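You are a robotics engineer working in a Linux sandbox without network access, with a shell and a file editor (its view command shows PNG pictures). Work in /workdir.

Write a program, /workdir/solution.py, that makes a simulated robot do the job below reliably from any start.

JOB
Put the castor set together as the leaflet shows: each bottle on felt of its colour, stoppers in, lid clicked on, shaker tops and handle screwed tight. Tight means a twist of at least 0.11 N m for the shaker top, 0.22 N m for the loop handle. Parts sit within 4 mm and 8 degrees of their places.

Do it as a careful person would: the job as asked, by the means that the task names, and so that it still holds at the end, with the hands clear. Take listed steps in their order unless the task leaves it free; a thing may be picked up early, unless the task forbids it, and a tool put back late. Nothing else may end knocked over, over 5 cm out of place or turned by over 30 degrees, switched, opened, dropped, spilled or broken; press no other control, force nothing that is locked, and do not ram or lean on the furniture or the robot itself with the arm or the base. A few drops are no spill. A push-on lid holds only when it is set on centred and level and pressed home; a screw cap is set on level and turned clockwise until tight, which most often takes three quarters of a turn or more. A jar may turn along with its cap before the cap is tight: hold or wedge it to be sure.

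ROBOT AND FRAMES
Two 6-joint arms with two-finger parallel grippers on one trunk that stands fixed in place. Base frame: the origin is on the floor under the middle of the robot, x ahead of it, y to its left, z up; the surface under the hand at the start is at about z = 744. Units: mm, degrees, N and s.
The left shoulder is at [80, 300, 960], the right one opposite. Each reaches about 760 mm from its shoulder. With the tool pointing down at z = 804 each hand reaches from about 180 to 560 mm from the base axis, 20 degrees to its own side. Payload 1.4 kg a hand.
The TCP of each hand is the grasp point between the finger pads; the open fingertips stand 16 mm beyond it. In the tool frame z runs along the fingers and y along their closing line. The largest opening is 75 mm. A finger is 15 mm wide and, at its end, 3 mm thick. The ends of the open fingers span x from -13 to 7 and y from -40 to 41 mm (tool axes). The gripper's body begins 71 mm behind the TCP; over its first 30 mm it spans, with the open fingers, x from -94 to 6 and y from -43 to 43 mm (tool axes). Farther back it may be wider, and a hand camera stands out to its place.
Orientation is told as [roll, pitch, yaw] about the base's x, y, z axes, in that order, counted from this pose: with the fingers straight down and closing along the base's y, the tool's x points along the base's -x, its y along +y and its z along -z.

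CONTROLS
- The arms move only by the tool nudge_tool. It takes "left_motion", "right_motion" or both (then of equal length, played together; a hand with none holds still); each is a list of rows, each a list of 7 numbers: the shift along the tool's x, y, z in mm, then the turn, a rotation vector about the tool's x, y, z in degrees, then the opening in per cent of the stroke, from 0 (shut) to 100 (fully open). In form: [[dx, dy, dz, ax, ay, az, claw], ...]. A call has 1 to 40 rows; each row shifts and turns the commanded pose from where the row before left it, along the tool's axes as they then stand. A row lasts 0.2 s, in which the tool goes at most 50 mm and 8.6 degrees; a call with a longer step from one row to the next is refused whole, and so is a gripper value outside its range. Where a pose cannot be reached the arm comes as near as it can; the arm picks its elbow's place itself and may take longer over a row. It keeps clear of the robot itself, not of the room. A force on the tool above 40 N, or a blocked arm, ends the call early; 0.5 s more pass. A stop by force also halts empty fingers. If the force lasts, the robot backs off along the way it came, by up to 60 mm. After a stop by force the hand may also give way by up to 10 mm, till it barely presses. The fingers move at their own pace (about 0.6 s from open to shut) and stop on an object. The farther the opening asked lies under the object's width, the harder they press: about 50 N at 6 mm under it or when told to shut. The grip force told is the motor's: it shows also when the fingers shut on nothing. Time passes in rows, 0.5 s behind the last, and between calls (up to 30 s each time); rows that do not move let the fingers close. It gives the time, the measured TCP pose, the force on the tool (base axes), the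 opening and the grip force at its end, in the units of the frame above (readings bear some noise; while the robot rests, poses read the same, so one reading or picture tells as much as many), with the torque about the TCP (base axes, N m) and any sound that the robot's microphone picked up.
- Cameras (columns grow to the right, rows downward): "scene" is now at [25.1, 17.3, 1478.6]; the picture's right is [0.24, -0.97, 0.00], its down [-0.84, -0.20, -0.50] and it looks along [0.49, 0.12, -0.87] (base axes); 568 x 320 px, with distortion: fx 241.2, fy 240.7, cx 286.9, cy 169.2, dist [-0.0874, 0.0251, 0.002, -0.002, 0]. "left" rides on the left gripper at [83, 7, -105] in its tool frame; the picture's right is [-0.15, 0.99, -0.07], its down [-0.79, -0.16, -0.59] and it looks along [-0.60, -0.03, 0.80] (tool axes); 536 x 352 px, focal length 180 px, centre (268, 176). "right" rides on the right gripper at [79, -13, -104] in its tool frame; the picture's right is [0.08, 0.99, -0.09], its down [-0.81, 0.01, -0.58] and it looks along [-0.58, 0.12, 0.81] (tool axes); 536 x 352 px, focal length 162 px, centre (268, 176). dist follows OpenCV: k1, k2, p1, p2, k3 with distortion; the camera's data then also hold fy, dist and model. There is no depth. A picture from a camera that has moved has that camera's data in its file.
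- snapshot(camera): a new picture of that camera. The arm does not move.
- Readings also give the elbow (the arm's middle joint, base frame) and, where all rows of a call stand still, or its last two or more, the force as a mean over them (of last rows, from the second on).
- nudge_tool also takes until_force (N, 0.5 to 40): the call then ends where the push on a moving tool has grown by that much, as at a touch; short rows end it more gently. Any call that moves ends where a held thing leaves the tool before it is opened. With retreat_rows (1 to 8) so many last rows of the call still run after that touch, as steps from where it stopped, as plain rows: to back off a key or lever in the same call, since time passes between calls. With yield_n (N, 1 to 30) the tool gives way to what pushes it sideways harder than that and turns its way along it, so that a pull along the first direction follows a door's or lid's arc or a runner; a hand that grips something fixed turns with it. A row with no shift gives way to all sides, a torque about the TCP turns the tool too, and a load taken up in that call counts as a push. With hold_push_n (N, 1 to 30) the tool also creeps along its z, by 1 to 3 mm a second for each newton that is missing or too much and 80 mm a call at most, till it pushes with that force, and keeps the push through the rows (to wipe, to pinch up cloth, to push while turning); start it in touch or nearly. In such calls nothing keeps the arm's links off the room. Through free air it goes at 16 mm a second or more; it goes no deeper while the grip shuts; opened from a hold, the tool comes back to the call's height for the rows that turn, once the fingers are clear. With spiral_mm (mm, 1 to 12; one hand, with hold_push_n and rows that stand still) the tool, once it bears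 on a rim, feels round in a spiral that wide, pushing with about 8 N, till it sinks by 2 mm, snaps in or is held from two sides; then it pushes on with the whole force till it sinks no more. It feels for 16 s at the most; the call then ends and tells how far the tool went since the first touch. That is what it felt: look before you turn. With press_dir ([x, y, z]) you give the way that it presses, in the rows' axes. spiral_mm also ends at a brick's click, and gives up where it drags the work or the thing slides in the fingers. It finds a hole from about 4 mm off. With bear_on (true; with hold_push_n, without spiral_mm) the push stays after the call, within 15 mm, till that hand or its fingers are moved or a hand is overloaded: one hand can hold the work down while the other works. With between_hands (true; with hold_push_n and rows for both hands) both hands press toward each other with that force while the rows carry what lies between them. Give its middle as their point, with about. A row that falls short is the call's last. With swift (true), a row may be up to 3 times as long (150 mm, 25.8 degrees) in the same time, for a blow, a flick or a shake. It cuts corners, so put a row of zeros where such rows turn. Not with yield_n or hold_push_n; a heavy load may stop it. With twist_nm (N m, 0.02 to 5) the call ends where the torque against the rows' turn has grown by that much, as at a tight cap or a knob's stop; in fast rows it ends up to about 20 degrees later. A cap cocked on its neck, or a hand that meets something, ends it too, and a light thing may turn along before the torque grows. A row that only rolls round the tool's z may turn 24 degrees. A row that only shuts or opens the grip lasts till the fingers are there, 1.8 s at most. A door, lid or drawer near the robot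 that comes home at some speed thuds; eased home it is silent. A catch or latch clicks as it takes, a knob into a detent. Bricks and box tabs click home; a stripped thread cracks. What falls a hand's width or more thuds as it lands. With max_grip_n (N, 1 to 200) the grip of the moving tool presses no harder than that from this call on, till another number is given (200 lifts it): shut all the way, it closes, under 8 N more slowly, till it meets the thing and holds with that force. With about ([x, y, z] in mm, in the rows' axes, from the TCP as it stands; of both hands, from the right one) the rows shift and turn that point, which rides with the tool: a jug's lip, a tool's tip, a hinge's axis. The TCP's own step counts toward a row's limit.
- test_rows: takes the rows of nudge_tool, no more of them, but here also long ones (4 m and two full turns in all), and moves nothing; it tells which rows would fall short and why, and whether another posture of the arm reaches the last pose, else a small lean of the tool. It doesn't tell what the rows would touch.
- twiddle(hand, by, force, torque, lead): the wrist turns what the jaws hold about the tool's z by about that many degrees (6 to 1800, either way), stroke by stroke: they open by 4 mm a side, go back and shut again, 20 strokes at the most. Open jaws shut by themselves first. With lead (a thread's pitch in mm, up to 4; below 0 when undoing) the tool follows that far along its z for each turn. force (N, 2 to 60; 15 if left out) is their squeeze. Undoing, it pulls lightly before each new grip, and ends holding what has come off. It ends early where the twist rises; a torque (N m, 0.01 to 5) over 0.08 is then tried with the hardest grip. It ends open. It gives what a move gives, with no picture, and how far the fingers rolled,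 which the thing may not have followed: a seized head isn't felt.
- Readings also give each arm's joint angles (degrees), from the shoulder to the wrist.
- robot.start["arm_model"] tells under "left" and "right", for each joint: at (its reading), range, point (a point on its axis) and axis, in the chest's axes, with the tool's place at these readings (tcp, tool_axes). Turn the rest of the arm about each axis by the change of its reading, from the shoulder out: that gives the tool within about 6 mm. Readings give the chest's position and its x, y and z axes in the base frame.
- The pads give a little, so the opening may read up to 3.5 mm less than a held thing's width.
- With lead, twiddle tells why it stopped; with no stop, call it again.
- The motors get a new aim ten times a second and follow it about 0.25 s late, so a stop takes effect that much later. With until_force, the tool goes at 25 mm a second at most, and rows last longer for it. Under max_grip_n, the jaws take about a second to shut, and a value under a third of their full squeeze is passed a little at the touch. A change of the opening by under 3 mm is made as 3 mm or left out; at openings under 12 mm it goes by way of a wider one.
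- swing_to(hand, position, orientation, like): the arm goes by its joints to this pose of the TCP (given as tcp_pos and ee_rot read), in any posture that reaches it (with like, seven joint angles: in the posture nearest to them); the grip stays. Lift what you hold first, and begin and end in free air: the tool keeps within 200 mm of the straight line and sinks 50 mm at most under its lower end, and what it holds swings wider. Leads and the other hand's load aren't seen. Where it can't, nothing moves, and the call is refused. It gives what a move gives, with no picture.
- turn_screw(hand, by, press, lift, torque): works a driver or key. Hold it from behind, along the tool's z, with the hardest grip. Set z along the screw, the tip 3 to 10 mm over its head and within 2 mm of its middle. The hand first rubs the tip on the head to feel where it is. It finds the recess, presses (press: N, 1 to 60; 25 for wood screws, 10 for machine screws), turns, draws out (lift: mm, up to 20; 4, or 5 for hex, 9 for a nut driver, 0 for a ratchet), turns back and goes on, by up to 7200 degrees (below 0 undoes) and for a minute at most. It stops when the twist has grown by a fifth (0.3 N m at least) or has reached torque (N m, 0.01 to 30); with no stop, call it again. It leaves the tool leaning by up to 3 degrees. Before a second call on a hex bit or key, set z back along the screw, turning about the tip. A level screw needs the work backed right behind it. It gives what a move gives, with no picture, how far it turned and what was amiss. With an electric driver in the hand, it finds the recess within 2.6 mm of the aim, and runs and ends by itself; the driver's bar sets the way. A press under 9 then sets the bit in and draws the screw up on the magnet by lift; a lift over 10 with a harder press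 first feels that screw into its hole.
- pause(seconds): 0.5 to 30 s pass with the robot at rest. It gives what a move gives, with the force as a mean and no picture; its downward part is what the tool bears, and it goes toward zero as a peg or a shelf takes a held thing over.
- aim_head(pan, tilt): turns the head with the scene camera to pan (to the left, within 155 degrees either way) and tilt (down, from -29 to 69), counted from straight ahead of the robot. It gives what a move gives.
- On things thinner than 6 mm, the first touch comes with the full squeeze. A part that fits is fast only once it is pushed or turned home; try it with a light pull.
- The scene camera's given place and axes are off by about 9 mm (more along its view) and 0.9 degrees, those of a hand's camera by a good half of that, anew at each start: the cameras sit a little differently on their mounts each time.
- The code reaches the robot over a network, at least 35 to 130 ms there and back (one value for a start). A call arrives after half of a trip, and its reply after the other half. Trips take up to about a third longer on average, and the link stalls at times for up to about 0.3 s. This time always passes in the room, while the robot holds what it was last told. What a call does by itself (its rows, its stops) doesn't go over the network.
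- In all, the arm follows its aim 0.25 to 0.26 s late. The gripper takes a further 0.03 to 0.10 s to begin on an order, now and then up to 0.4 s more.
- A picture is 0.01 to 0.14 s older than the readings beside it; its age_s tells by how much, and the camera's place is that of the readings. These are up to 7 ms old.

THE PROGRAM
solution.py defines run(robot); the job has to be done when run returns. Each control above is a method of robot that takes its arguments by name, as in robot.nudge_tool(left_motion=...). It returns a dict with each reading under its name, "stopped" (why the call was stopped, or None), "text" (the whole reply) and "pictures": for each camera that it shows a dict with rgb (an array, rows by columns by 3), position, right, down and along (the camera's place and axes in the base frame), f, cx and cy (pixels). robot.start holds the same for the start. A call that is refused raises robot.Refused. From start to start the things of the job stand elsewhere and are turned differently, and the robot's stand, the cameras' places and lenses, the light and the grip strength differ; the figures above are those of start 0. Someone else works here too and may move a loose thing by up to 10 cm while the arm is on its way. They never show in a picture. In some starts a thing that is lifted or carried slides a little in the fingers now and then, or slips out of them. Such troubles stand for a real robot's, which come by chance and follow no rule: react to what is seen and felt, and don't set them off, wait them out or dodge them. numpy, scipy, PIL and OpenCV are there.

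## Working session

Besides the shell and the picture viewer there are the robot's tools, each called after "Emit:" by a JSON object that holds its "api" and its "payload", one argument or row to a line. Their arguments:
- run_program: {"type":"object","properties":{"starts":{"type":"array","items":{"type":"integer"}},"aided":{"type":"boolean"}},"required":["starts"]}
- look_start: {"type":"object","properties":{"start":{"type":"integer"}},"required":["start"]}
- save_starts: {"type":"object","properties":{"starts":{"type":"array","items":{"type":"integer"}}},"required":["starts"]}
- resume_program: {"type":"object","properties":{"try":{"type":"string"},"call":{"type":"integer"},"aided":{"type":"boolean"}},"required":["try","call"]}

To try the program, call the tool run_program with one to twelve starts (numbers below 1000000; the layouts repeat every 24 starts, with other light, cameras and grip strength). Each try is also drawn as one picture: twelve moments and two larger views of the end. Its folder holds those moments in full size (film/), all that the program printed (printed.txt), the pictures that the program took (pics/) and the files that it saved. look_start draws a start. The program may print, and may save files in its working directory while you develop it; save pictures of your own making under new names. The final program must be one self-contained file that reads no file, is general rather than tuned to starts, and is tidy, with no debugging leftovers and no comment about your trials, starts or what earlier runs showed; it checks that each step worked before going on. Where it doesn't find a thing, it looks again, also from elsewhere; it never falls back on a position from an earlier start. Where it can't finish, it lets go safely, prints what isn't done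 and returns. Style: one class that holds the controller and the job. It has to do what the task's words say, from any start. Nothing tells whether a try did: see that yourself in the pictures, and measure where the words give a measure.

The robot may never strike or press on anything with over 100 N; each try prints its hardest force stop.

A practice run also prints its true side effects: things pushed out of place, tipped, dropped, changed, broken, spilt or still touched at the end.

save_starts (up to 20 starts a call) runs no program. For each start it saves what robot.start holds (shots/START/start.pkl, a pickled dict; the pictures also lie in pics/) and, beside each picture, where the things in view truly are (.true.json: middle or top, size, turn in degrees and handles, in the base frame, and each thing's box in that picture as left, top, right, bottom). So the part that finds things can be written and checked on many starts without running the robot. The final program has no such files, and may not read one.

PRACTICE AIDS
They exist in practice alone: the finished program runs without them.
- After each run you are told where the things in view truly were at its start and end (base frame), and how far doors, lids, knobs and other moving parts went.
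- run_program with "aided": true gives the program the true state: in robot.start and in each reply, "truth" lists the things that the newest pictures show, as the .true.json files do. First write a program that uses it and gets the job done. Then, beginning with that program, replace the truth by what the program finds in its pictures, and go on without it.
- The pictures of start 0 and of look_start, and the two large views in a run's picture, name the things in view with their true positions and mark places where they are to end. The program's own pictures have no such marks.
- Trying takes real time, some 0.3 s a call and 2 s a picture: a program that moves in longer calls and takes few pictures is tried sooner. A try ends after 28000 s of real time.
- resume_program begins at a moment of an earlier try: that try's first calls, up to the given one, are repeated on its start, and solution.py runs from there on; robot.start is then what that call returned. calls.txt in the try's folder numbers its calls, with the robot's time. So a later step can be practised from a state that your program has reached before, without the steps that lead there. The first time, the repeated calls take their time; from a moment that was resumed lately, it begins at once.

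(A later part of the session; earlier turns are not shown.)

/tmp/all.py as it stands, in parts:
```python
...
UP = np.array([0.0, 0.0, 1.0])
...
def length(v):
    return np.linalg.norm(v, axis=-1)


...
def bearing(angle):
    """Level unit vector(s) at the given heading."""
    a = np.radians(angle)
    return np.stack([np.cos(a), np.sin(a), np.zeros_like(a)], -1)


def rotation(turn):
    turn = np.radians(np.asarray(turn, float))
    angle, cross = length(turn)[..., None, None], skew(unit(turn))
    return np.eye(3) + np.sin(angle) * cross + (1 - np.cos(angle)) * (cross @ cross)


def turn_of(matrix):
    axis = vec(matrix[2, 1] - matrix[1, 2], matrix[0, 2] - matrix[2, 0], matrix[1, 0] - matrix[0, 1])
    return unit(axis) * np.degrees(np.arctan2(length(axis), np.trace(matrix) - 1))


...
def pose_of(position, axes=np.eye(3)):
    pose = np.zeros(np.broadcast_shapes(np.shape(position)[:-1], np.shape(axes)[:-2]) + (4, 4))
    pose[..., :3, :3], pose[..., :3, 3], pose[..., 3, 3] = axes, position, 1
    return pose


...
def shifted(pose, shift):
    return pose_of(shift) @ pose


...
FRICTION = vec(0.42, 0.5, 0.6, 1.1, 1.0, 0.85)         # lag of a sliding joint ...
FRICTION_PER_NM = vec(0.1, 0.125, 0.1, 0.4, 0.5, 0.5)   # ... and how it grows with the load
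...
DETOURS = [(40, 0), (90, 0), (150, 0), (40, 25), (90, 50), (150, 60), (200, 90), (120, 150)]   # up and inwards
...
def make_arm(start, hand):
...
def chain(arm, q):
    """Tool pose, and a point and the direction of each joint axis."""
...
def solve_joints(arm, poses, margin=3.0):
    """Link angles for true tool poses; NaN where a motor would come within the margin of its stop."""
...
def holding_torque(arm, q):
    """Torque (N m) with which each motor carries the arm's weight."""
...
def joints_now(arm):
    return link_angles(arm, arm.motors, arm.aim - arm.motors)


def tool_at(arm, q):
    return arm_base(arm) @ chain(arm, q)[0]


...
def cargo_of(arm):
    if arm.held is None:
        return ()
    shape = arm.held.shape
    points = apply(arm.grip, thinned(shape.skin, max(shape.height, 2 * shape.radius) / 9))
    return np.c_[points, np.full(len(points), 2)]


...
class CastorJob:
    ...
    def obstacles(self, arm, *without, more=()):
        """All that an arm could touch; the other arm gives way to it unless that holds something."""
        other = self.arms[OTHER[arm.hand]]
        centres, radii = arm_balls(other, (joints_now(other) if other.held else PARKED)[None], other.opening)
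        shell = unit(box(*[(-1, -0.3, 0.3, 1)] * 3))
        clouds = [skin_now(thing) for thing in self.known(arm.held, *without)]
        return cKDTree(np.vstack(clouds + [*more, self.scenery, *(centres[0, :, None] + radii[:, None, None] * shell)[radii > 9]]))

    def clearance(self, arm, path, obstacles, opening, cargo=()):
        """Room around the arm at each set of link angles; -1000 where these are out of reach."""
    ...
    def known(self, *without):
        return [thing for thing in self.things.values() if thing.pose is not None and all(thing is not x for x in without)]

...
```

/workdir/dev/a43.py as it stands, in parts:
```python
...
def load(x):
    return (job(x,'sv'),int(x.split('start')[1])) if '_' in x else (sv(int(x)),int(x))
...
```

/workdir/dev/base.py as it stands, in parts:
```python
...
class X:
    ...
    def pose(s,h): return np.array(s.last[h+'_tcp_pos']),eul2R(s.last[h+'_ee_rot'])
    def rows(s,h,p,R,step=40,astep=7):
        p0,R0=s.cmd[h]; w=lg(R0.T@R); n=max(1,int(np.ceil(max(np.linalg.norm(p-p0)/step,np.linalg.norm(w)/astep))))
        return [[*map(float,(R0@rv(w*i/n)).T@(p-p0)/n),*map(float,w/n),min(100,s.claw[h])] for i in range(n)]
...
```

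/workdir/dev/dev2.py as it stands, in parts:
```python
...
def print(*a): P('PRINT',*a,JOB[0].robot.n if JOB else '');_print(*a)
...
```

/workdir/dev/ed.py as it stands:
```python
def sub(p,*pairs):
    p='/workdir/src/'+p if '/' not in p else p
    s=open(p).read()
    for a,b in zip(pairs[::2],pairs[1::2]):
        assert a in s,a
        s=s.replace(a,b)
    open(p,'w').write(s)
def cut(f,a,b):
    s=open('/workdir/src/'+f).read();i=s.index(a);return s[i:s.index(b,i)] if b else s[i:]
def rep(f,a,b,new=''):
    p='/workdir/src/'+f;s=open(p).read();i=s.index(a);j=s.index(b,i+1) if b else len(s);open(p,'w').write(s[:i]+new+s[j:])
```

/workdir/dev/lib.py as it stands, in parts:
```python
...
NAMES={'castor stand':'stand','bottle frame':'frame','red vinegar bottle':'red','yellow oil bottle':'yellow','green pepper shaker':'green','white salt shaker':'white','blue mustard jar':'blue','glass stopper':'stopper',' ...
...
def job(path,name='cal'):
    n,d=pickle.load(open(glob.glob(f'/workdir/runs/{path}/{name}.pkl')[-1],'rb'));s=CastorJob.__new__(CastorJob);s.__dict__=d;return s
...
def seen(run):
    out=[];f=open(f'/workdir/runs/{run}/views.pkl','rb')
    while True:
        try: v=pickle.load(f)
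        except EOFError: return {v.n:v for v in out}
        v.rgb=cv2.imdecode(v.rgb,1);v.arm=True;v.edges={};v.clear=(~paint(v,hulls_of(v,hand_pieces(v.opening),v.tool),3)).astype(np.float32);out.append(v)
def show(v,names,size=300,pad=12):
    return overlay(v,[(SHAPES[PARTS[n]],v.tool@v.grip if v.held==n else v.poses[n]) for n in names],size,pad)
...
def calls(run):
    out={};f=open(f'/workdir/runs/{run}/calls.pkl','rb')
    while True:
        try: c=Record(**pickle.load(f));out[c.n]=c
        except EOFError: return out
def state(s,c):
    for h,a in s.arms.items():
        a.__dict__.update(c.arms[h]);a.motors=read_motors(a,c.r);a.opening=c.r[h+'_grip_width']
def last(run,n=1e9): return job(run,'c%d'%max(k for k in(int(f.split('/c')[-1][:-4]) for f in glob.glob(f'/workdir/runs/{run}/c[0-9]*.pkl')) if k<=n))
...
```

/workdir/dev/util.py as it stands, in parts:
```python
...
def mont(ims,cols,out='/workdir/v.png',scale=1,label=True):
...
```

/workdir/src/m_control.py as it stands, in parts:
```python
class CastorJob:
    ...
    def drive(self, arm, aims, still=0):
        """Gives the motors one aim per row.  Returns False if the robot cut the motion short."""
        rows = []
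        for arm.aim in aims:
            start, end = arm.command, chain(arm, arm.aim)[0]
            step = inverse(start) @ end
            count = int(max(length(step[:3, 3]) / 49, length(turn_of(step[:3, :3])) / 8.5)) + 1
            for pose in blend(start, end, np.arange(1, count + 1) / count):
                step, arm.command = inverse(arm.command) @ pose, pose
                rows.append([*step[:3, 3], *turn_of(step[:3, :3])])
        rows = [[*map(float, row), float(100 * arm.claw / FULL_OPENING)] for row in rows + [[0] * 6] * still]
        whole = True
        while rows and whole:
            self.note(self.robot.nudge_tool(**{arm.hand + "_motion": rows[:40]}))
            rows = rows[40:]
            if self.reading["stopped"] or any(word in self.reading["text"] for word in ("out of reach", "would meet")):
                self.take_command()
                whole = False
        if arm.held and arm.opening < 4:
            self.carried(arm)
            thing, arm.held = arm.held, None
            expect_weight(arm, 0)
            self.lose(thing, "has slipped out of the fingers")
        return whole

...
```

```bash
cd /workdir/dev && export OPENBLAS_NUM_THREADS=1 && ls | tr '\n' ' '; cat util.py scene.py fake.py; cat > b1.py <<'E'
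from lib import *
s=job('034_start21','c168');a=s.arms['right'];t=a.held;print(t.name,t.pose[:3,3],s.things['stand'].pose[:3,3])
for x in s.known(): print(x.name,x.pose[:3,3])
q=joints_now(a);pose=tool_at(a,q);inw=-bearing(q[0]*a.axes[0,2]);print(q,inw,a.limits.T)
ob=s.obstacles(a)
N=solve_joints(a,shifted(pose,[UP*u+inw*b for u,b in DETOURS]));print(N,s.clearance(a,N,ob,a.claw,cargo_of(a)),s.clearance(a,N,ob,a.opening,cargo_of(a)))
E
python3 b1.py
```

```text
H.pkl a1.py a10.py a11.py a12.py a13.py a14.py a15.py a16.py a17.py a18.py a19.py a2.py a20.py a21.py a22.py a23.py a24.py a25.py a26.py a27.py a28.py a29.py a3.py a30.py a31.py a32.py a33.py a34.py a35.py a4.py a40.py a41.py a42.py a43.py a44.py a45.py a46.py a5.py a6.py a7.py a8.py a9.py base.py dev2.py devhead.py e1.py e10.py e11.py e12.py e13.py e14.py e15.py e15s.py e16.py e16s.py e2.py e20.py e3.py e4.py e5.py e6.py e7.py e8.py e9.py ed.py fake.py full.py harness.py lib.py scene.py sfm.py sfm6.pkl smoke.py sv t.py util.py v10b.pkl v6.pkl import pickle,cv2,numpy as np,glob,sys
sys.path.insert(0,'/workdir/dev')
def load(n):
    d=sorted(glob.glob(f'/workdir/runs/{n:03d}_*'))[0]
    return pickle.load(open(d+'/log.pkl','rb'))
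def mont(ims,cols,out='/workdir/v.png',scale=1,label=True):
    h=max(i.shape[0] for i in ims);w=max(i.shape[1] for i in ims)
    o=[]
    for k,i in enumerate(ims):
        c=np.zeros((h,w,3),np.uint8);c[:i.shape[0],:i.shape[1]]=i if i.ndim==3 else i[...,None]
        if scale!=1:c=cv2.resize(c,None,fx=scale,fy=scale,interpolation=cv2.INTER_CUBIC if scale>1 else cv2.INTER_AREA)
        if label: cv2.putText(c,str(k if label is True else label[k]),(3,14),0,0.5,(255,255,0),1)
        o.append(c)
    while len(o)%cols:o.append(o[0]*0)
    cv2.imwrite(out,np.vstack([np.hstack(o[r:r+cols]) for r in range(0,len(o),cols)])[...,::-1])
def scat(sets,xr,yr,title='',W=300,H=220,gx=.5,gy=.5):
    im=np.full((H,W,3),255,np.uint8)
    f=lambda x,y:(int((x-xr[0])/(xr[1]-xr[0])*W),int(H-(y-yr[0])/(yr[1]-yr[0])*H))
    for x in np.arange(np.ceil(xr[0]/gx)*gx,xr[1],gx): cv2.line(im,f(x,yr[0]),f(x,yr[1]),(90,)*3 if abs(x)<1e-6 else (215,)*3)
    for y in np.arange(np.ceil(yr[0]/gy)*gy,yr[1],gy): cv2.line(im,f(xr[0],y),f(xr[1],y),(90,)*3 if abs(y)<1e-6 else (215,)*3)
    for (xs,ys),c in zip(sets,[(255,0,0),(0,0,255),(255,150,0),(0,170,0),(0,0,0),(200,0,200)]*9):
        for x,y in zip(xs,ys): cv2.circle(im,f(x,y),2,c,-1)
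    cv2.rectangle(im,(0,0),(W-1,H-1),(0,0,0));cv2.putText(im,title,(3,14),0,.45,(0,0,0));return im
from fake import *
def scene(k):
    s=CastorJob(Fake(k));T=truth(k);st=T[0];s.scale=st['size'][0]/180;s.table=st['foot_top_z'][0]
    if os.path.exists(f'/workdir/dev/sv/d{k}.pkl'):
        d=pickle.load(open(f'/workdir/dev/sv/d{k}.pkl','rb'));s.leaflet,s.back,s.scenery=d['leaflet'],d['back'],d['scenery']
    else:
        d=None;foot=vec(max(760,st['centre'][0]+230),st['centre'][1],s.table);s.leaflet=foot+box((-230,230),(-10,315),(-4,0))@np.array([[0,1,0],[.4,0,.92],[-.92,0,.4]]);s.back=vec(-1,0,0,30-foot[0]);s.scenery=np.vstack([s.scenery,skin_of([s.leaflet],5)])
    for t in T:
        n=NAMES.get(t['name']);c=[x for x in s.things.values() if x.name.split()[0]==n and x.pose is None]
        if not c: continue
        x=c[0];x.pose=pose_of([*t['centre'][:2],t['foot_top_z'][0]],rotation(UP*(t['yaw']+dict(stand=54,frame=-18).get(n,0)))*s.scale)
        if n=='handle':
            R=rotation(UP*t['yaw'])@rotation([t['tilt'],0,0])*s.scale;x.pose=pose_of(t['centre']-R@UP*69,R)
            if d: x.pose=shifted(d['things']['handle'].pose,t['centre']-apply(d['things']['handle'].pose,UP*69))
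    return s
def tilt(P): return round(np.degrees(np.arctan2(-P[2,0],-P[2,2])))
def upto(k,name):
    s=scene(k)
    for n in STEPS:
        if n==name: return s
        s.things[n].pose=s.goal_of(s.things[n]);s.things[n].done=True
        if 'top' in n: s.things[n].pose[2,3]-=5.3*s.scale
def plan(s,mark=None):
    im=np.full((380,560,3),255,np.uint8)
    def dots(P,c):
        u=np.c_[(620-P[:,1])/2,(820-P[:,0])/2].astype(int);u=u[(u>=0).all(1)&(u<[560,380]).all(1)];im[u[:,1],u[:,0]]=c
    dots(s.scenery,(150,150,150))
    for t in s.known(): dots(skin_now(t),(255,0,0) if t.name==mark else (0,0,255) if t.shape.height>60 else (0,140,0))
    return im
from lib import *
class Fake:
    Refused=ValueError
    def __init__(s,k):
        s.start=pickle.load(open(f'/workdir/shots/{k}/start.pkl','rb'));s.a={h:make_arm(s.start,h) for h in HANDS};s.t=0;s.n=0;s.width={h:0 for h in HANDS};s.truth=[]
    def read(s,text=''):
        r=dict(stopped=None,text=text,time_s=s.t,pictures={})
        for h,a in s.a.items():
            T=chain(a,a.motors)[0];q=np.zeros(7);q[JOINTS]=a.motors
            r.update({h+'_tcp_pos':list(T[:3,3]),h+'_ee_rot':list(Rotation.from_matrix(T[:3,:3]@TOOL_DOWN.T).as_euler('xyz',degrees=True)),h+'_joint angles':list(q),h+'_grip_width':max(a.claw,s.width[h]),h+'_wrist_force':[0,0,0],h+'_mean force':[0,0,0],h+'_wrist_torque':[0,0,0],h+'_grip_force':0})
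        return r
    def nudge_tool(s,**k):
        s.n+=1;text=''
        for h,a in s.a.items():
            R=np.array(k.get(h+'_motion',[]))
            if not len(R): continue
            assert len(R)<=40 and np.isfinite(R).all() and length(R[:,:3]).max()<=50 and length(R[:,3:6]).max()<=8.6 and 0<=R[:,6].min() and R[:,6].max()<=100
            C=[]
            for r in R: a.command=a.command@pose_of(r[:3],rotation(r[3:6]));C.append(a.command);s.t+=.2;a.claw=r[6]*.75
            a.limits[2,0]=15
            for q in solve_joints(a,np.array(C),0):
                if np.isnan(q[0]): text='out of reach';print('FAKE out of reach');break
                f=friction(a,q);a.motors=np.clip(a.motors,q-f,q+f)
        s.t+=.6;return s.read(text)
    def swing_to(s,hand,**k): s.n+=1;a=s.a[hand];a.command=chain(a,a.motors)[0];return s.read()
    def pause(s,seconds): s.n+=1;s.t+=seconds;return s.read()
    def snapshot(s,camera): s.n+=1;s.t+=.1;return dict(pictures={camera:s.start['pictures'][camera]},text='',stopped=None)
if __name__=='__main__':
    W=job('020_start10').W;calibrate=lambda *a:(W,np.zeros(48))
    s=CastorJob(Fake(10));import lib;lib.calibrate=calibrate;s.survey();print(len(s.views),s.robot.t)
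    sp=spread(WORK_AREA,80,744);print(sum(sight(v.tool,sp) for v in s.views).reshape(8,-1).round(1)[::-1,::-1])
yellow bottle [439.54 169.59 756.21] [ 448.82 -148.7   733.16]
stand [ 448.82 -148.7   733.16]
frame [ 448.78 -148.72  783.76]
holder [ 450.47 -378.4   732.55]
yellow bottle [439.54 169.59 756.21]
red bottle [411.62 102.81 733.17]
blue jar [506.06 -29.43 733.8 ]
white shaker [ 614.78 -192.85  733.73]
green shaker [499.82  83.73 733.47]
handle [ 322.68 -209.73  747.05]
lid [596.65 104.35 733.69]
top 1 [394.24   6.9  734.7 ]
top 2 [315.76 -63.17 734.27]
stopper 1 [ 535.97 -450.88  733.61]
stopper 2 [ 443.39 -468.6   745.84]
[51.52 59.5  46.81 39.79 93.4   5.82] [-0.62 -0.78 -0.  ] [[-148.  -88.   24.  -88.    2. -118.]
 [  80.  118.  175.   88.  178.  118.]]
[[51.48 60.47 35.86 49.77 93.39  5.79]
 [  nan   nan   nan   nan   nan   nan]
 [  nan   nan   nan   nan   nan   nan]
 [51.49 50.15 55.01 40.94 93.39  5.79]
 [51.43 42.62 56.83 46.65 93.35  5.74]
 [51.35 43.73 40.95 61.43 93.31  5.68]
 [51.28 40.24 34.6  71.26 93.27  5.62]
 [51.38 17.3  88.26 40.54 93.33  5.7 ]] [   30.27 -1000.   -1000.       7.41     0.17    59.48   225.5     61.08] [   30.27 -1000.   -1000.       7.41     0.17    59.48   225.5     61.08]
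```

```bash
cd /workdir/dev && export OPENBLAS_NUM_THREADS=1 && cat > b2.py <<'E'
from lib import *
C=calls('034_start2');s=last('034_start2',4985);a=s.arms['left']
for n in list(range(4978,5018)):
    c=C[n]
    if c.k=='snapshot': continue
    state(s,c)
    ex=[l for l in c.r['text'].split('\n') if l and not l.startswith(('time_s','left_','right_','chest','head'))]
    print(n,c.k,c.st[-3:],len(c.kw.get('left_motion',[])),'mot',a.motors.round(1),'lag',(a.aim-a.motors).round(1),'bias',a.lags[6:12].round(1),' | '.join(ex)[:420] if 4990<n<4996 else '')
E
python3 b2.py
```

```text
4978 nudge_tool ['travel', 'follow', 'drive'] 31 mot [-38.3  50.   75.1  30.   45.1 -50.9] lag [-3.8 -5.9 13.1 -7.5 -0.3  2.7] bias [-0.  -1.9  0.5  0.8 -0.2  4.8] 
4980 nudge_tool ['travel', 'follow', 'drive'] 38 mot [-11.   62.1  50.1  54.2 139.5  80.5] lag [-1.5 -4.4  9.7  0.3  1.4  5.1] bias [-0.  -1.9  0.5  0.8 -0.2  4.8] 
4982 nudge_tool ['travel', 'follow', 'drive'] 20 mot [-25.1  58.5  54.7  46.6  90.    6. ] lag [ -3.3 -10.6  13.9  -6.3  -0.1   1.1] bias [-0.  -1.9  0.5  0.8 -0.2  4.8] 
4984 nudge_tool ['travel', 'follow', 'drive'] 17 mot [-21.5  38.1  70.   43.2 100.8  24.6] lag [-1.7 -8.4  9.  -2.8  2.2  3.1] bias [-0.  -1.9  0.5  0.8 -0.2  4.8] 
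4986 nudge_tool ['travel', 'follow', 'drive'] 9 mot [-18.   48.   51.9  57.9 112.5  50.6] lag [-1.6 -5.9 10.5 -1.8  1.9  3.6] bias [-0.  -1.9  0.5  0.8 -0.2  4.8] 
4988 nudge_tool ['travel', 'follow', 'drive'] 19 mot [-30.3  41.8  63.6  49.2  73.3 -25.3] lag [ -3.4 -10.3  12.1  -5.2  -0.    0.9] bias [-0.  -1.9  0.5  0.8 -0.2  4.8] 
4990 nudge_tool ['travel', 'follow', 'drive'] 9 mot [-33.2  58.5  31.6  73.4  64.1 -52.2] lag [ -3.6 -12.1  22.8 -10.   -0.7   0.8] bias [-0.  -1.9  0.5  0.8 -0.2  4.8] 
4992 nudge_tool ['travel', 'follow', 'drive'] 20 mot [-32.2  63.6  19.   79.3  64.1 -52.2] lag [ 17.  -18.5  34.3  -3.4  36.4 -54.8] bias [-0.  -1.9  0.5  0.8 -0.2  4.8] left hand out of reach, approached as far as the arm can: row 1 (row 1: the arm can't take that pose from this posture; short by 8.0 mm and 1.0 degrees) | left joints allow a turn about the tool's z of: [0.0, 0.0]
4993 swing_to ['follow', 'drive', 'take_command'] 0 mot [-32.2  64.4  16.5  80.4  64.1 -52.2] lag [ 0.  -0.8  2.5 -1.  -0.  -0. ] bias [-0.  -1.9  0.5  0.8 -0.2  4.8] 
4994 swing_to ['follow', 'drive', 'take_command'] 0 mot [-32.2  64.4  16.5  80.4  64.1 -52.2] lag [ 0.  -0.8  2.5 -1.  -0.   0. ] bias [-0.  -1.9  0.5  0.8 -0.2  4.8] 
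4995 nudge_tool ['travel', 'follow', 'drive'] 3 mot [-32.   57.1  31.4  75.7  65.1 -50.1] lag [ 0.4 -2.5  0.9 -1.6  0.8  0.8] bias [-0.  -1.9  0.5  0.8 -0.2  4.8] left joints allow a turn about the tool's z of: [60.0, -10.0]
4996 nudge_tool ['travel', 'follow', 'drive'] 10 mot [-36.2  44.6  55.3  63.7  64.3 -50.4] lag [-0.5 -2.5  1.2 -1.5 -1.  -1. ] bias [-0.  -1.9  0.5  0.8 -0.2  4.8] 
4998 nudge_tool ['travel', 'follow', 'drive'] 10 mot [-32.8  33.7  74.6  45.4  74.6 -23.9] lag [ 0.5 -2.2  1.  -1.5  0.8  1.1] bias [-0.  -1.9  0.5  0.8 -0.2  4.8] 
5000 nudge_tool ['travel', 'follow', 'drive'] 13 mot [-23.7  31.7  78.4  41.4 102.1  26.9] lag [ 0.5 -2.   0.6 -1.   0.9  0.8] bias [-0.  -1.9  0.5  0.8 -0.2  4.8] 
5002 nudge_tool ['travel', 'follow', 'drive'] 10 mot [-20.2  40.7  63.3  55.1 113.5  53.2] lag [ 0.5  1.4 -0.9  1.1  0.9  1. ] bias [-0.  -1.9  0.5  0.8 -0.2  4.8] 
5004 nudge_tool ['travel', 'follow', 'drive'] 35 mot [ -15.7   47.9   52.3   74.8   98.9 -106.3] lag [ 0.6  1.6 -0.9  1.1 -0.6 -0.7] bias [-0.  -1.9  0.5  0.8 -0.2  4.8] 
5006 nudge_tool ['travel', 'follow', 'drive'] 16 mot [-29.6  49.2  65.6  58.3  60.6 -69.9] lag [-0.3  1.7  0.6 -1.3 -0.9  1.1] bias [-0.  -1.9  0.5  0.8 -0.2  4.8] 
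5008 nudge_tool ['travel', 'follow', 'drive'] 37 mot [ -6.5  52.4  68.   57.9 140.4  94.4] lag [0.4 1.8 0.3 0.3 0.9 1.1] bias [-0.  -1.9  0.5  0.8 -0.2  4.8] 
5010 nudge_tool ['travel', 'follow', 'drive'] 21 mot [-23.1  54.7  58.9  56.2  91.1  13.2] lag [-0.3  1.8 -1.2 -0.8 -0.8 -1. ] bias [-0.  -1.9  0.5  0.8 -0.2  4.8] 
5012 nudge_tool ['glide', 'follow', 'drive'] 9 mot [-23.1  57.4  59.   53.9  91.5  13.1] lag [-0.2  1.7 -1.1 -1.4  0.9 -1. ] bias [-0.  -1.9  0.5  0.8 -0.2  4.8] 
5013 nudge_tool ['grasp', 'settle', 'drive'] 6 mot [-22.5  57.1  59.4  52.9  91.4  13.1] lag [ 0.3  2.  -1.4  0.7  1.  -1. ] bias [-0.  -1.9  0.5  0.8 -0.2  4.8] 
5014 nudge_tool ['grasp', 'settle', 'drive'] 6 mot [-22.7  57.2  59.   52.8  91.5  12.9] lag [ 0.5  1.8 -1.   0.8  0.9 -0.8] bias [-0.  -1.9  0.5  0.8 -0.2  4.8] 
5015 nudge_tool ['grasp', 'settle', 'drive'] 6 mot [-22.6  57.2  58.9  52.7  91.6  13.1] lag [ 0.4  1.9 -0.9  0.8  0.9 -1. ] bias [-0.  -1.9  0.5  0.8 -0.2  4.8] 
5016 nudge_tool ['grasp', 'settle', 'drive'] 6 mot [-22.5  57.1  59.6  52.7  91.6  13. ] lag [ 0.3  2.  -1.7  0.9  0.9 -1. ] bias [-0.  -1.9  0.5  0.8 -0.2  4.8] 
5017 nudge_tool ['travel', 'follow', 'drive'] 19 mot [ -6.6  51.7  68.2  57.7 140.2  94.5] lag [ 0.5 -2.   0.1  1.5  1.2  0.9] bias [-0.  -1.9  0.5  0.8 -0.2  4.8] 
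```

```bash
cd /workdir/dev && export OPENBLAS_NUM_THREADS=1 && cat > b2.py <<'E'
from lib import *
run,h,step=sys.argv[1],sys.argv[2],int(sys.argv[3])
C=calls(run);s=last(run,200);a=s.arms[h];L=[]
for n,c in C.items():
    if c.k=='nudge_tool' and 'travel' in c.st and 'park' not in c.st and h+'_motion' in c.kw and c.arms and n<5100:
        state(s,c);exp=a.aim-a.way*(FRICTION+FRICTION_PER_NM*np.abs(holding_torque(a,a.motors)));A=chain(a,exp)[0];B=chain(a,a.motors)[0]
        L.append(np.r_[n,B[:3,3]-A[:3,3],turn_of(B[:3,:3]@A[:3,:3].T),a.lags[6:12]])
L=np.array(L)
for i in range(0,len(L),step): print(np.median(L[i:i+step],0).round(1))
print(C[600].kw)
E
python3 b2.py 034_start2 left 14; python3 b2.py 034_start9 left 10|head -30;  python3 b2.py 034_start16 left 10|head -30
```

```text
[17.  -1.3 -0.1 -2.3  0.   0.3 -0.1 -0.  -0.2 -0.2 -0.1  0.   0. ]
[103.   -0.9   0.6  -1.7   0.1   0.4  -0.1   0.   -0.3   0.1  -0.2   0.    0.1]
[146.5  -3.7   1.5  -5.6   0.6   0.7  -0.1  -0.1  -0.2  -0.4   0.1   0.    0. ]
[216.   -2.6  -0.8  -5.9   0.3   0.6   0.1  -0.2  -0.5  -0.   -0.2  -0.1  -0.2]
[294.   -2.5  -1.   -2.9   0.4   0.9   0.1  -0.3  -0.5   0.   -0.2   0.1  -0.4]
[371.   -1.8  -1.9  -4.8   0.3   0.9   0.1  -0.3  -0.8   0.4  -0.4   0.1  -0.4]
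[472.   -2.2  -2.9  -5.5   0.2   1.    0.1  -0.4  -0.7   0.4  -0.4  -0.2  -0.3]
[587.5  -0.1  -3.   -2.9   0.6   0.7   0.   -0.6  -1.1   1.   -0.7  -0.2  -0.6]
[727.5   0.6  -3.4   0.2   0.6   0.8  -0.1  -0.5  -1.1   1.6  -1.4  -0.2  -0.6]
[868.5   0.4  -4.3   0.1   0.6   0.5   0.   -0.6  -0.9   1.5  -1.4  -0.3  -0.7]
[1008.5   -1.8   -4.7    1.1    0.8    0.5   -0.3   -0.8   -0.8    1.6   -1.6   -0.4   -0.7]
[1151.5    0.4   -3.3    5.1    0.8    0.3   -0.3   -0.7   -0.5    2.1   -2.3   -0.4   -0.5]
[1295.5   -0.7   -1.4    8.1    0.6    0.4   -0.5   -0.4   -0.3    2.    -2.5   -0.4    0.1]
[1434.5   -0.6   -2.7    7.9    0.8    0.3   -0.7   -0.5   -0.     1.7   -2.2   -0.4   -0. ]
[1570.5    0.1   -3.6    6.5    1.     0.3   -0.7   -0.6   -0.3    2.1   -2.4   -0.5   -0.1]
[1721.5   -0.7   -3.6    8.4    0.8    0.4   -0.8   -0.7   -0.3    2.8   -2.8   -0.4   -0. ]
[1873.5   -1.2   -2.9    9.     0.6    0.5   -1.1   -0.6   -0.2    2.6   -2.8   -0.3    0.5]
[2023.5   -0.8   -1.1    8.4    0.7    0.5   -1.2   -0.4   -0.3    2.8   -3.    -0.3    0.8]
[2170.5    0.1   -0.4   10.3    0.9    0.6   -1.3   -0.3   -0.3    2.8   -3.3   -0.4    1.1]
[2320.5    0.7    1.7    9.     1.1    0.7   -1.6    0.1   -0.4    3.2   -3.7   -0.5    1.6]
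[2472.5    1.7    2.1   10.3    0.9    0.6   -1.8    0.1   -0.3    2.7   -3.2   -0.5    1.9]
[2619.5    0.3    2.4    7.3    1.1    0.7   -2.3    0.1   -0.6    2.8   -3.    -0.5    2.2]
[2766.5    0.5    1.9    6.2    1.     0.8   -2.6    0.1   -0.8    2.7   -3.    -0.5    2.5]
[2911.5    0.3    3.1    6.6    1.     0.5   -2.7    0.2   -0.5    1.9   -2.2   -0.5    2.7]
[3058.5    0.3    3.4    3.     1.     0.7   -2.8    0.2   -0.6    1.8   -2.    -0.5    2.9]
[3202.5    1.1    3.2    4.9    0.8    0.6   -3.1    0.3   -0.8    1.9   -1.9   -0.4    3.4]
[3346.5    0.8    3.2    1.     1.     0.6   -3.     0.4   -0.8    1.6   -1.7   -0.5    3.3]
[3488.5    0.3    2.9    0.8    0.8    0.5   -3.1    0.3   -1.     1.4   -1.4   -0.4    3.4]
[3636.5    1.6    1.8   -1.2    0.9    0.7   -3.3    0.3   -1.1    1.2   -1.    -0.5    3.6]
[3776.5    0.2    1.6   -3.     0.6    0.8   -3.5    0.2   -1.1    0.9   -0.6   -0.3    3.6]
[3928.5    2.1    0.8   -4.     0.8    0.8   -3.6    0.2   -1.6    1.5   -0.9   -0.4    3.7]
[4063.5    1.8    0.7   -6.1    0.8    1.    -3.8    0.2   -2.     1.3   -0.3   -0.3    4. ]
[4202.5    2.1    2.4  -11.7    0.6    0.8   -3.9    0.4   -2.     0.4    0.6   -0.2    4.2]
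[4345.5    1.6    1.4   -9.     0.7    1.    -4.3    0.4   -1.9    0.7    0.3   -0.2    4.4]
[4486.5    1.2    0.9   -9.3    0.6    0.9   -4.2    0.3   -1.8    0.6    0.3   -0.1    4.5]
[4626.5   -0.4    0.2  -10.     0.6    1.1   -4.7    0.3   -1.6    0.     0.7   -0.2    4.7]
[4771.5    0.1    0.7  -10.8    0.4    0.8   -4.6    0.1   -1.5   -0.     0.7   -0.1    4.8]
[4916.5    4.6   -2.2   -8.7    0.2    0.2   -4.8    0.    -1.6    0.1    0.9   -0.2    4.8]
[4995.5    0.4   -0.7   -4.6   -0.3    0.5   -0.2   -0.    -1.9    0.5    0.8   -0.2    4.8]
[5035.5   -0.7    0.2   -2.1    0.     0.1    0.1   -0.    -1.9    0.5    0.8   -0.2    4.8]
[5083.    -1.2   -0.5   -1.5   -0.1    0.1    0.3   -0.    -1.9    0.5    0.8   -0.2    4.8]
{'left_motion': [[-5.66750070360041, 3.5921374631449794, -13.793726113257094, -1.8560291127054493, -3.289062575435229, 4.03990905714139, 0.0], [6.987641415955096, -7.955531608183094, -1.4236529699687708, 2.3624406069520356, 1.8342023540715824, 3.521060720374282, 0.0], [-0.1586575327160631, 0.1499872595216516, 0.06960451580710014, 0.6671353830987706, -0.05483258781830532, 3.678915102445907, 0.0], [-0.16154310335890898, 0.16160518664679557, 0.0686236995662739, 0.6625600318538352, -0.05532999090054013, 3.6774535953964884, 0.0], [-0.1627242709364367, 0.1735687201150995, 0.06692062067133975, 0.6579412344728534, -0.05521398311417141, 3.6760588764127338, 0.0], [-0.1620843899889266, 0.18556181044658615, 0.06448640752705614, 0.6533836283092352, -0.054459596479566344, 3.674741562146764, 0.0], [0.0, 0.0, 0.0, 0.0, 0.0, 0.0, 0.0]]}
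[13.  -0.7 -1.  -2.8 -0.1  0.3 -0.  -0.1 -0.2 -0.  -0.  -0.  -0.1]
[62.  -0.3 -0.1 -2.3  0.1  0.3 -0.  -0.  -0.3 -0.1  0.   0.   0. ]
[111.   -1.3  -0.5  -3.2  -0.1   0.3  -0.   -0.   -0.2  -0.4   0.2  -0.   -0. ]
[149.   -3.5   0.1  -5.5   0.    0.5   0.    0.   -0.3  -0.4   0.4  -0.   -0. ]
[205.   -2.4   1.3  -6.    0.1   0.5   0.1   0.1  -0.1  -0.6   0.4   0.   -0.1]
[251.   -2.2   1.6  -3.4   0.2   0.5  -0.    0.   -0.1  -0.6   0.4   0.   -0. ]
[315.   -0.8   1.7  -6.3   0.3   0.4   0.1   0.1  -0.2  -0.4   0.4   0.1   0.1]
[369.5  -1.2   1.2  -3.    0.4   0.4  -0.    0.1  -0.2  -0.1   0.1  -0.1   0.2]
[492.5  -1.5   0.7  -4.2   0.3   0.6  -0.1   0.   -0.4  -0.1  -0.1  -0.    0.1]
[525.   -0.8   2.   -4.1   0.5   0.4   0.    0.1  -0.5   0.2  -0.1   0.    0.1]
[628.   -0.6   0.1  -4.6   0.4   0.6  -0.1  -0.   -0.7   0.1  -0.   -0.1   0.1]
[751.    0.2  -0.1  -6.5   0.4   0.8   0.   -0.1  -0.9   0.4  -0.4  -0.    0. ]
[925.5   1.1  -0.4  -6.    0.4   0.7   0.    0.1  -1.2   0.8  -0.6  -0.    0.1]
[1202.5    2.     0.1   -5.2    0.5    0.7    0.     0.1   -1.4    1.1   -0.6   -0.1    0.1]
{'left_motion': [[8.276968585984037, 0.25487911379616435, 5.434026153643913, -0.07030159962820869, 1.6816074604005569, 0.04339725074005768, 0.0]]}
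[13.  -0.3 -0.1 -2.8  0.   0.3 -0.   0.  -0.2 -0.2  0.   0.   0. ]
[62.  -0.5 -0.5 -3.3  0.1  0.4  0.  -0.1 -0.3 -0.2  0.1 -0.  -0.1]
[111.   -1.   -2.   -2.7  -0.3   0.4  -0.   -0.1  -0.2  -0.4   0.2   0.   -0.1]
[178.   -1.6  -1.   -5.3   0.2   1.    0.   -0.2  -0.4  -0.2  -0.1   0.1  -0.2]
[249.   -1.8  -1.7  -3.3  -0.    1.2   0.1  -0.2  -0.5  -0.2   0.2   0.2  -0.2]
[290.   -1.5  -1.8  -4.2  -0.    0.8  -0.2  -0.3  -0.5  -0.1   0.    0.1  -0.2]
[339.   -1.9  -0.5  -6.    0.    0.7  -0.1  -0.1  -0.5  -0.2   0.1   0.   -0.2]
[415.   -1.7  -0.5  -7.3   0.3   0.6  -0.1  -0.1  -0.6  -0.2   0.1   0.   -0.1]
[465.   -1.7  -1.8  -5.1  -0.    0.7   0.1  -0.2  -0.5  -0.3   0.2  -0.   -0.2]
[543.5  -0.3  -3.3  -3.    0.1   0.7  -0.3  -0.2  -0.7   0.3  -0.2   0.   -0.2]
[625.   -0.2  -2.5  -3.4   0.1   0.7  -0.   -0.3  -0.8   0.4  -0.3  -0.1  -0.4]
[709.5   0.1  -2.5  -0.7   0.3   0.4  -0.   -0.2  -0.9   0.9  -0.8  -0.1  -0.3]
[788.   -0.4  -0.3  -1.2   0.2   0.5   0.2  -0.2  -0.6   0.7  -0.7  -0.2  -0.2]
[837.   -2.2   1.2  -6.5   1.1   1.7   0.1  -0.1  -0.6   0.8  -0.9  -0.2  -0.1]
[1300.    -2.4    0.3    4.4    0.4    0.8    0.2   -0.    -1.3    2.8   -2.3   -0.2    0. ]
[1440.     2.1   -0.4    5.6    0.2    0.6    0.1   -0.    -1.5    3.3   -2.5   -0.2   -0.1]
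[1506.     3.     0.2    5.1    0.4    0.5    0.1    0.    -0.9    2.3   -2.2   -0.     0.1]
{'left_motion': [[2.306180844524988, 20.19537413482297, -22.710333201463413, -4.785649167949125, 2.155467982495272, 0.5975326651963204, 0.0]]}
```

```bash
cd /workdir/dev && export OPENBLAS_NUM_THREADS=1 && sed -n 600,601p ../runs/034_start2/calls.txt | cut -c1-400; cat > b3.py <<'E'
from lib import *
run,h=sys.argv[1],sys.argv[2]
C=calls(run);s=last(run,200);a=s.arms[h]
def rr(v,p,t): return np.r_[np.round(v[:3]/p)*p,np.round(v[3:6]/t)*t]
def sig(v,k): return np.array([float('%.*g'%(k,x)) for x in v[:6]])
H={'exact':lambda v:v[:6],'.1/.01':lambda v:rr(v,.1,.01),'.01/.01':lambda v:rr(v,.01,.01),'.1/rad4':lambda v:rr(v,.1,np.degrees(1e-4)),'.01/rad5':lambda v:rr(v,.01,np.degrees(1e-5)),'.1/.1':lambda v:rr(v,.1,.1),'.001':lambda v:rr(v,.001,.001),'sig3':lambda v:sig(v,3),'sig4':lambda v:sig(v,4)}
st=pickle.load(open('/workdir/shots/%s/start.pkl'%run.split('start')[1],'rb'));T0=make_arm(st,h).command
T={k:T0.copy() for k in H};O=[];D={k:[] for k in H}
for n,c in C.items():
    if n>4900: break
    if c.k=='nudge_tool' and h+'_motion' in c.kw:
        R=np.array(c.kw[h+'_motion'])
        for k,f in H.items():
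            V=np.array([f(r) for r in R])
            for M in pose_of(V[:,:3],rotation(V[:,3:])): T[k]=T[k]@M
        if 'travel' in c.st and 'park' not in c.st and c.arms and not R[-1,:6].any():
            state(s,c);exp=a.aim-a.way*(FRICTION+FRICTION_PER_NM*np.abs(holding_torque(a,a.motors)));A=chain(a,exp)[0];B=chain(a,a.motors)[0]
            O.append(np.r_[B[:3,3]-A[:3,3],turn_of(B[:3,:3]@A[:3,:3].T)])
            for k in H: D[k].append(np.r_[(T[k]-T['exact'])[:3,3],turn_of(T[k][:3,:3]@T['exact'][:3,:3].T)])
print('exact vs aim',(T['exact']-chain(a,C[n-1].arms[h]['aim'])[0])[:3,3])
O=np.array(O)
for k in H: print(k,(O-np.array(D[k])).std(0),np.array(D[k])[-1])
E
python3 b3.py 034_start2 left
```

```text
600 1214.8 s nudge_tool
601 1216.8 s nudge_tool
exact vs aim [ 0.  0. -0.]
exact [2.29 2.56 7.12 0.38 0.51 1.59] [0. 0. 0. 0. 0. 0.]
.1/.01 [1.97 1.03 2.75 0.28 0.48 0.13] [ 2.81 -1.97 -7.67  0.09  0.11 -4.65]
.01/.01 [2.29 3.82 7.08 0.28 0.48 0.13] [-0.92 -5.32 -0.42  0.09  0.11 -4.65]
.1/rad4 [1.99 2.05 2.79 0.35 0.5  2.43] [ 4.08  4.29 -8.07  0.25  0.1   2.25]
.01/rad5 [2.32 2.7  7.04 0.37 0.51 1.59] [-0.41 -0.7  -0.06  0.03  0.    0.04]
.1/.1 [21.15 11.48  6.13 18.97 12.89 30.08] [-41.29  -3.2  -17.24 -59.79  41.31 -93.85]
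.001 [2.27 2.54 7.12 0.36 0.51 1.61] [ 0.12  0.14 -0.07  0.09  0.08  0.08]
sig3 [2.17 3.52 7.19 0.34 0.53 0.33] [ 0.11 -4.31 -2.14  0.23  0.47 -5.59]
sig4 [2.3  2.57 7.13 0.38 0.51 1.62] [-0.07  0.08 -0.   -0.01 -0.01  0.08]
```

```bash
cd /workdir/dev && export OPENBLAS_NUM_THREADS=1 && python3 - <<'E'
from ed import *
sub('m_control.py','''                step, arm.command = inverse(arm.command) @ pose, pose
                rows.append([*step[:3, 3], *turn_of(step[:3, :3])])
''','''                step = inverse(arm.command) @ pose
                shift, turn = step[:3, 3].round(1), turn_of(step[:3, :3]).round(2)   # the robot takes them no finer
                arm.command = arm.command @ pose_of(shift, rotation(turn))
                rows.append([*shift, *turn])
''')
E
cat > b4.py <<'E'
from lib import *
run=sys.argv[1];C=calls(run);prev={}
for n,c in C.items():
    for x in c.truth:
        k=NAMES.get(x['name'])
        if k in('green','white','blue','red','yellow','frame','stand'):
            v=np.r_[x['centre'],x['tilt']]
            if n>int(sys.argv[2]) and k in prev and (abs(v[3]-prev[k][3])>=3 or k=='stand' and length(v[:2]-prev[k][:2])>1.5): print(n,c.st,k,v);prev[k]=v
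            if k not in prev or n<=int(sys.argv[2]): prev[k]=v
E
python3 b4.py 034_start16 365;  grep -A14 'HANDLE c822' ../runs/034_start16/log.txt | cut -c1-220
```

```text
974 ['carry', 'seat', 'insert', 'start_thread', 'follow', 'drive'] blue [373. 221. 794.   3.]
975 ['carry', 'seat', 'insert', 'start_thread', 'glide', 'follow', 'drive'] blue [372. 219. 793.   0.]
986 ['carry', 'seat', 'insert', 'start_thread', 'follow', 'drive'] frame [420. 186. 796.   3.]
987 ['carry', 'seat', 'insert', 'start_thread', 'glide', 'follow', 'drive'] frame [421. 186. 796.   0.]
1021 ['carry', 'seat', 'insert', 'start_thread', 'follow', 'drive'] blue [373. 221. 794.   3.]
1022 ['carry', 'seat', 'insert', 'start_thread', 'glide', 'follow', 'drive'] blue [373. 219. 793.   0.]
1024 ['carry', 'seat', 'insert', 'probe', 'glide', 'follow', 'drive'] green [383. 149. 798.   4.]
1025 ['carry', 'seat', 'insert', 'probe', 'settle', 'drive'] green [380. 150. 797.   0.]
1037 ['carry', 'seat', 'insert', 'probe', 'glide', 'follow', 'drive'] green [384. 149. 798.   4.]
1038 ['carry', 'seat', 'insert', 'probe', 'settle', 'drive'] green [380. 148. 797.   1.]
1076 ['carry', 'seat', 'insert', 'start_thread', 'follow', 'drive'] blue [373. 222. 794.   4.]
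1078 ['carry', 'seat', 'insert', 'start_thread', 'follow', 'drive'] blue [372. 219. 793.   0.]
1085 ['carry', 'seat', 'insert', 'start_thread', 'follow', 'drive'] blue [374. 222. 794.   4.]
1087 ['carry', 'seat', 'insert', 'start_thread', 'follow', 'drive'] blue [372. 219. 793.   0.]
1095 ['carry', 'seat', 'insert', 'start_thread', 'follow', 'drive'] blue [375. 221. 794.   4.]
1097 ['carry', 'seat', 'insert', 'start_thread', 'follow', 'drive'] blue [373. 219. 793.   0.]
1107 ['carry', 'seat', 'insert', 'probe', 'glide', 'follow', 'drive'] green [384. 149. 798.   4.]
1108 ['carry', 'seat', 'insert', 'probe', 'settle', 'drive'] green [380. 148. 797.   1.]
1121 ['carry', 'seat', 'insert', 'probe', 'glide', 'follow', 'drive'] green [383. 147. 798.   4.]
1125 ['carry', 'seat', 'insert', 'probe', 'lower', 'press', 'drive'] green [380. 150. 797.   0.]
1130 ['carry', 'seat', 'insert', 'probe', 'glide', 'follow', 'drive'] green [384. 147. 799.   6.]
1131 ['carry', 'seat', 'insert', 'probe', 'settle', 'drive'] green [381. 147. 798.   2.]
1143 ['carry', 'seat', 'insert', 'probe', 'glide', 'follow', 'drive'] green [384. 146. 799.   7.]
1144 ['carry', 'seat', 'insert', 'probe', 'settle', 'drive'] green [380. 147. 798.   3.]
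1150 ['carry', 'seat', 'insert', 'probe', 'lower', 'press', 'drive'] green [380. 148. 797.   0.]
1155 ['carry', 'seat', 'insert', 'probe', 'glide', 'follow', 'drive'] green [385. 146. 800.  12.]
# HANDLE c822 t 1680
 plan left 49 -43 55.2 cost 14.4 15.6
  fit 828 handle 3 [-0.  -0.  -0.   0.   0.  -0.2] 37 27 e-t [2.4 1.  2.4] t92 y-105
MOVED [ 6.1 -9.3  5. ] [1. 1. 5.] 834 50.6 e-t [3.3 0.5 1.9] t85 y-110
MOVED [6.7 0.6 4.7] [ 2.  7. -3.] 841 50.6 e-t [-1.2  0.  -2. ] t6 y147
  fit 841 frame 3 [-0.2  1.1 -0.1  0.   0.  -0.4] 32 37 e-t [4.1 5.3 2.6] t0 y-48
  press 849 [0.3 0.1 0.1] -1,-0,-5.4:2 -1,0,-5.7:4 -1,1,-5.3:5 50.6
  press 863 [-1.7  0.1 -0.5] -0,-0,4.0:5 -1,-2,4.0:6 50.6
  press 877 [2.9 2.6 2.7] -2,0,3.6:4 -2,0,3.9:6 50.6
  press 891 [-0.2  1.6  0.3] -1,-2,3.8:4 -1,-2,3.9:6 50.6
  press 905 [-0.7  2.   0.4] 1,-1,3.7:4 1,-2,3.7:5 50.6
  press 919 [-1.   1.3 -0.2] 4,-0,4.2:4 4,-0,3.8:5 50.6
  press 933 [-0.7 -1.5 -1.4] 3,2,8.0:5 3,2,7.9:7 50.6
  press 947 [-1.8  0.3 -1.6] 3,-0,7.8:5 4,-0,8.0:6 50.6
MOVED [-2.4 21.9 11.3] [-10.  -0.  -4.] 955 50.6 e-t [13.5  1.2 -6.8] t8 y143
```

```bash
cd /workdir && grep -v '^  ' runs/034_start5/log.txt | sed -n '40,90p' | cut -c1-140; echo; grep -v '^  ' runs/032_start5/log.txt | grep -E 'MOVED|slip|thud|FOUND|TRUTH' | cut -c1-140; echo; grep -c . /dev/null; for r in runs/03[24]_*; do echo $r $(grep -c 'slipped' $r/log.txt) $(grep -c MOVED $r/log.txt); done
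```

```text
 plan left 40 40 25.5 cost 4.3 4.2
# GREEN SHAKER c532 t 1246
 plan left 20 20 25.5 cost 3.6 3.4
# STOPPER 1 c577 t 1343
 plan right 35 35 23.4 cost 3.9 4.6
MOVED [-3.7  1.   4.2] [-0. -6.  0.] 600 22.1 e-t [2.2 2.8 0. ] t1 y-14
LOST 600 yellow bottle 3 [-6.2  0.5  1.8] 36 39 e-t [-5.2  0.4  3.3] t0 y143
PRINT Trying again: the yellow bottle is not where it was. 600
# YELLOW BOTTLE c600 t 1417
FOUND yellow bottle e-t [ 1.  -0.   0.9] t0 y143 610
# STOPPER 1 c621 t 1463
 plan left 30 30 23.4 cost 3.8 4.4
LOST 677 stopper 1 2 [-0.1 -0.9 -0.6] 24 10 e-t [1.  0.  1.6] t0 y17
PRINT Trying again: the stopper 1 is not where it was. 677
# STOPPER 1 c677 t 1568
TRUTH off glass stopper 196 [533.   5. 867.] 0 call 679
FOUND stopper 1 e-t [0.1 0.6 1.6] t0 y17 688
# TOP 1 c688 t 1593
 plan left 40 40 32.9 cost 6.0 5.3
!! 728 stopped in row 6 (left hand): the held thing left the tool; the commanded pose is now the measured one
PRINT Trying again: the top 1 has slipped out of the fingers. 730
# TOP 1 c730 t 1685
TRUTH off shaker top 551 [678. -44. 744.] 180 call 732
LOST 740 top 1 5 [-1.9 -0.6 -1.5] 7 0 e-t [-46.  102.9 121.2] t180 y-33
LOST 740 top 1 5 [ 4.7 -8.   3.4] 13 0 e-t [-41.4  95.7 113.5] t180 y-33
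LOST 773 top 1 21 [-2.  -0.6 -1.6] 6 0 e-t [-46.  102.9 121.2] t180 y-33
LOST 773 top 1 21 [ 4.4 -8.   3.4] 13 0 e-t [-41.7  95.7 113.5] t180 y-33
FOUND top 1 e-t [-133.   -98.8   10.9] t180 y-33 773
 plan left 40 40 32.9 cost 29.0 5.3
PRINT Trying again: the fingers missed the top 1. 785
# TOP 1 c788 t 1823
 plan left 44 44 32.9 cost 14.9 5.5
LOST 794 top 1 3 [ 0.2 -1.5 -1.1] 22 15 e-t [-129.5 -105.1   11.4] t180 y-33
PRINT Trying again: the top 1 is not where it was. 794
# TOP 1 c794 t 1837
FOUND top 1 e-t [-132.9  -96.5    9.1] t180 y-33 805
PRINT Trying again: no grip brings the top 1 to its place. 805
# TOP 1 c805 t 1869
PRINT Trying again: no grip brings the top 1 to its place. 805
# TOP 1 c805 t 1869
PRINT Trying again: no grip brings the top 1 to its place. 805
# TOP 1 c805 t 1869
PRINT Trying again: no grip brings the top 1 to its place. 805
# TOP 1 c805 t 1869
PRINT Trying again: no grip brings the top 1 to its place. 805
# TOP 1 c805 t 1869
PRINT Trying again: no grip brings the top 1 to its place. 805
# TOP 2 c805 t 1869
 plan left 20 20 32.9 cost 5.2 4.6
# LID c981 t 2271
 plan left 30 30 40.4 cost 6.2 4.7

TRUTH off yellow oil bottle 242 [574. 240. 787.] 0 call 117
!! 197 heard: thud | stopped in row 9 (left hand): the held thing left the tool; the commanded pose is now the measured one
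PRINT Trying again: the frame has slipped out of the fingers. 199
FOUND frame e-t [ 7.3 -3.9  1. ] t0 y-113 210
FOUND yellow bottle e-t [1.  1.3 2.3] t0 y180 340
MOVED [-1.7  0.8  1.2] [-0. -9.  0.] 840 32.3 e-t [0.5 0.5 2.3] t1 y27

0
runs/032_start15 0 2
runs/032_start16 0 0
runs/032_start3 0 4
runs/032_start5 1 1
runs/032_start9 0 1
runs/034_start16 0 6
runs/034_start18 0 4
runs/034_start2 0 5
runs/034_start21 0 0
runs/034_start5 1 5
runs/034_start9 0 3
```

```bash
cd /workdir/dev && export OPENBLAS_NUM_THREADS=1 && cat > b5.py <<'E'
from lib import *
V=seen('034_start2');ims=[]
for n in (484,486,488,490):
    v=V[n];ims.append(show(v,['top 1'],280,25))
g=V[484].grip
for n in (484,486,488,490):
    v=V[n];v.grip=g;im=show(v,['top 1'],280,25);ims.append(im)
mont(ims,4)
E
python3 b5.py; grep -A16 'TOP 1 c472' ../runs/034_start2/log.txt | cut -c1-200
```

```text
# TOP 1 c472 t 958
 plan left 35 35 30.3 cost 5.9 5.1
  fit 478 top 1 3 [-0.5  0.2  1.3] 44 52 e-t [-0.   1.2  2.5] t0 y-149
MOVED [-3.3  0.2 -2.5] [ 0. 11. -0.] 484 29.5 e-t [3.8 1.2 5. ] t1 y-149
MOVED [ 7.7 -0.4  8.6] [ 0. 13. -0.] 490 29.5 e-t [ 6.1 -2.6 -6.1] t11 y177
  fit 490 white shaker 3 [ 0.6 -2.3 -0.1] 42 52 e-t [-0.2 -0.6  1.3] t0 y-160
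  press 500 [-0.2 -0.2 -0.5] -2,0,-2.1:5 -1,-0,-2.0:7 -1,-1,-2.4:6 29.5
  press 507 [ 0.4 -0.1  0.6] -0,-1,2.6:4 -0,-1,2.7:7 29.5
  press 518 [-0.3 -0.2  0. ] -0,1,0.6:4 -0,1,0.5:4 -0,0,0.5:7 29.5
  thread 78 e-t [-2.3 -8.1 -4.9] t22 y101
  fit 526 top 1 2 [ 1.9  0.7 -4. ] 41 54 e-t [1.3 0.4 2.7] t0 y101
  stroke 543 l 10 210 o30 15 16 16 10 13 11 11 14 13 15 rel 134 e-t [-0.6 -1.3  1.7] t0 y-109
  stroke 563 l 10 210 o30 10 19 15 13 10 13 8 13 10 9 rel -58 e-t [-0.6 -1.3  0.7] t1 y41
  stroke 583 l 10 210 o30 14 17 18 11 14 14 17 11 11 11 rel 105 e-t [ 0.4 -0.3  0.5] t0 y-168
  stroke 602 l 10 202 o30 15 14 14 15 12 10 13 12 9 rel -84 e-t [ 1.4 -0.3  0.6] t1 y-12
  stroke 621 l 10 202 o30 20 11 18 8 14 15 10 12 12 rel 83 e-t [-0.6 -1.3  0.6] t0 y146
  stroke 642 l 10 202 o30 14 17 15 18 14 19 8 13 13 rel -101 e-t [ 0.4 -0.3  0.6] t0 y-52
```

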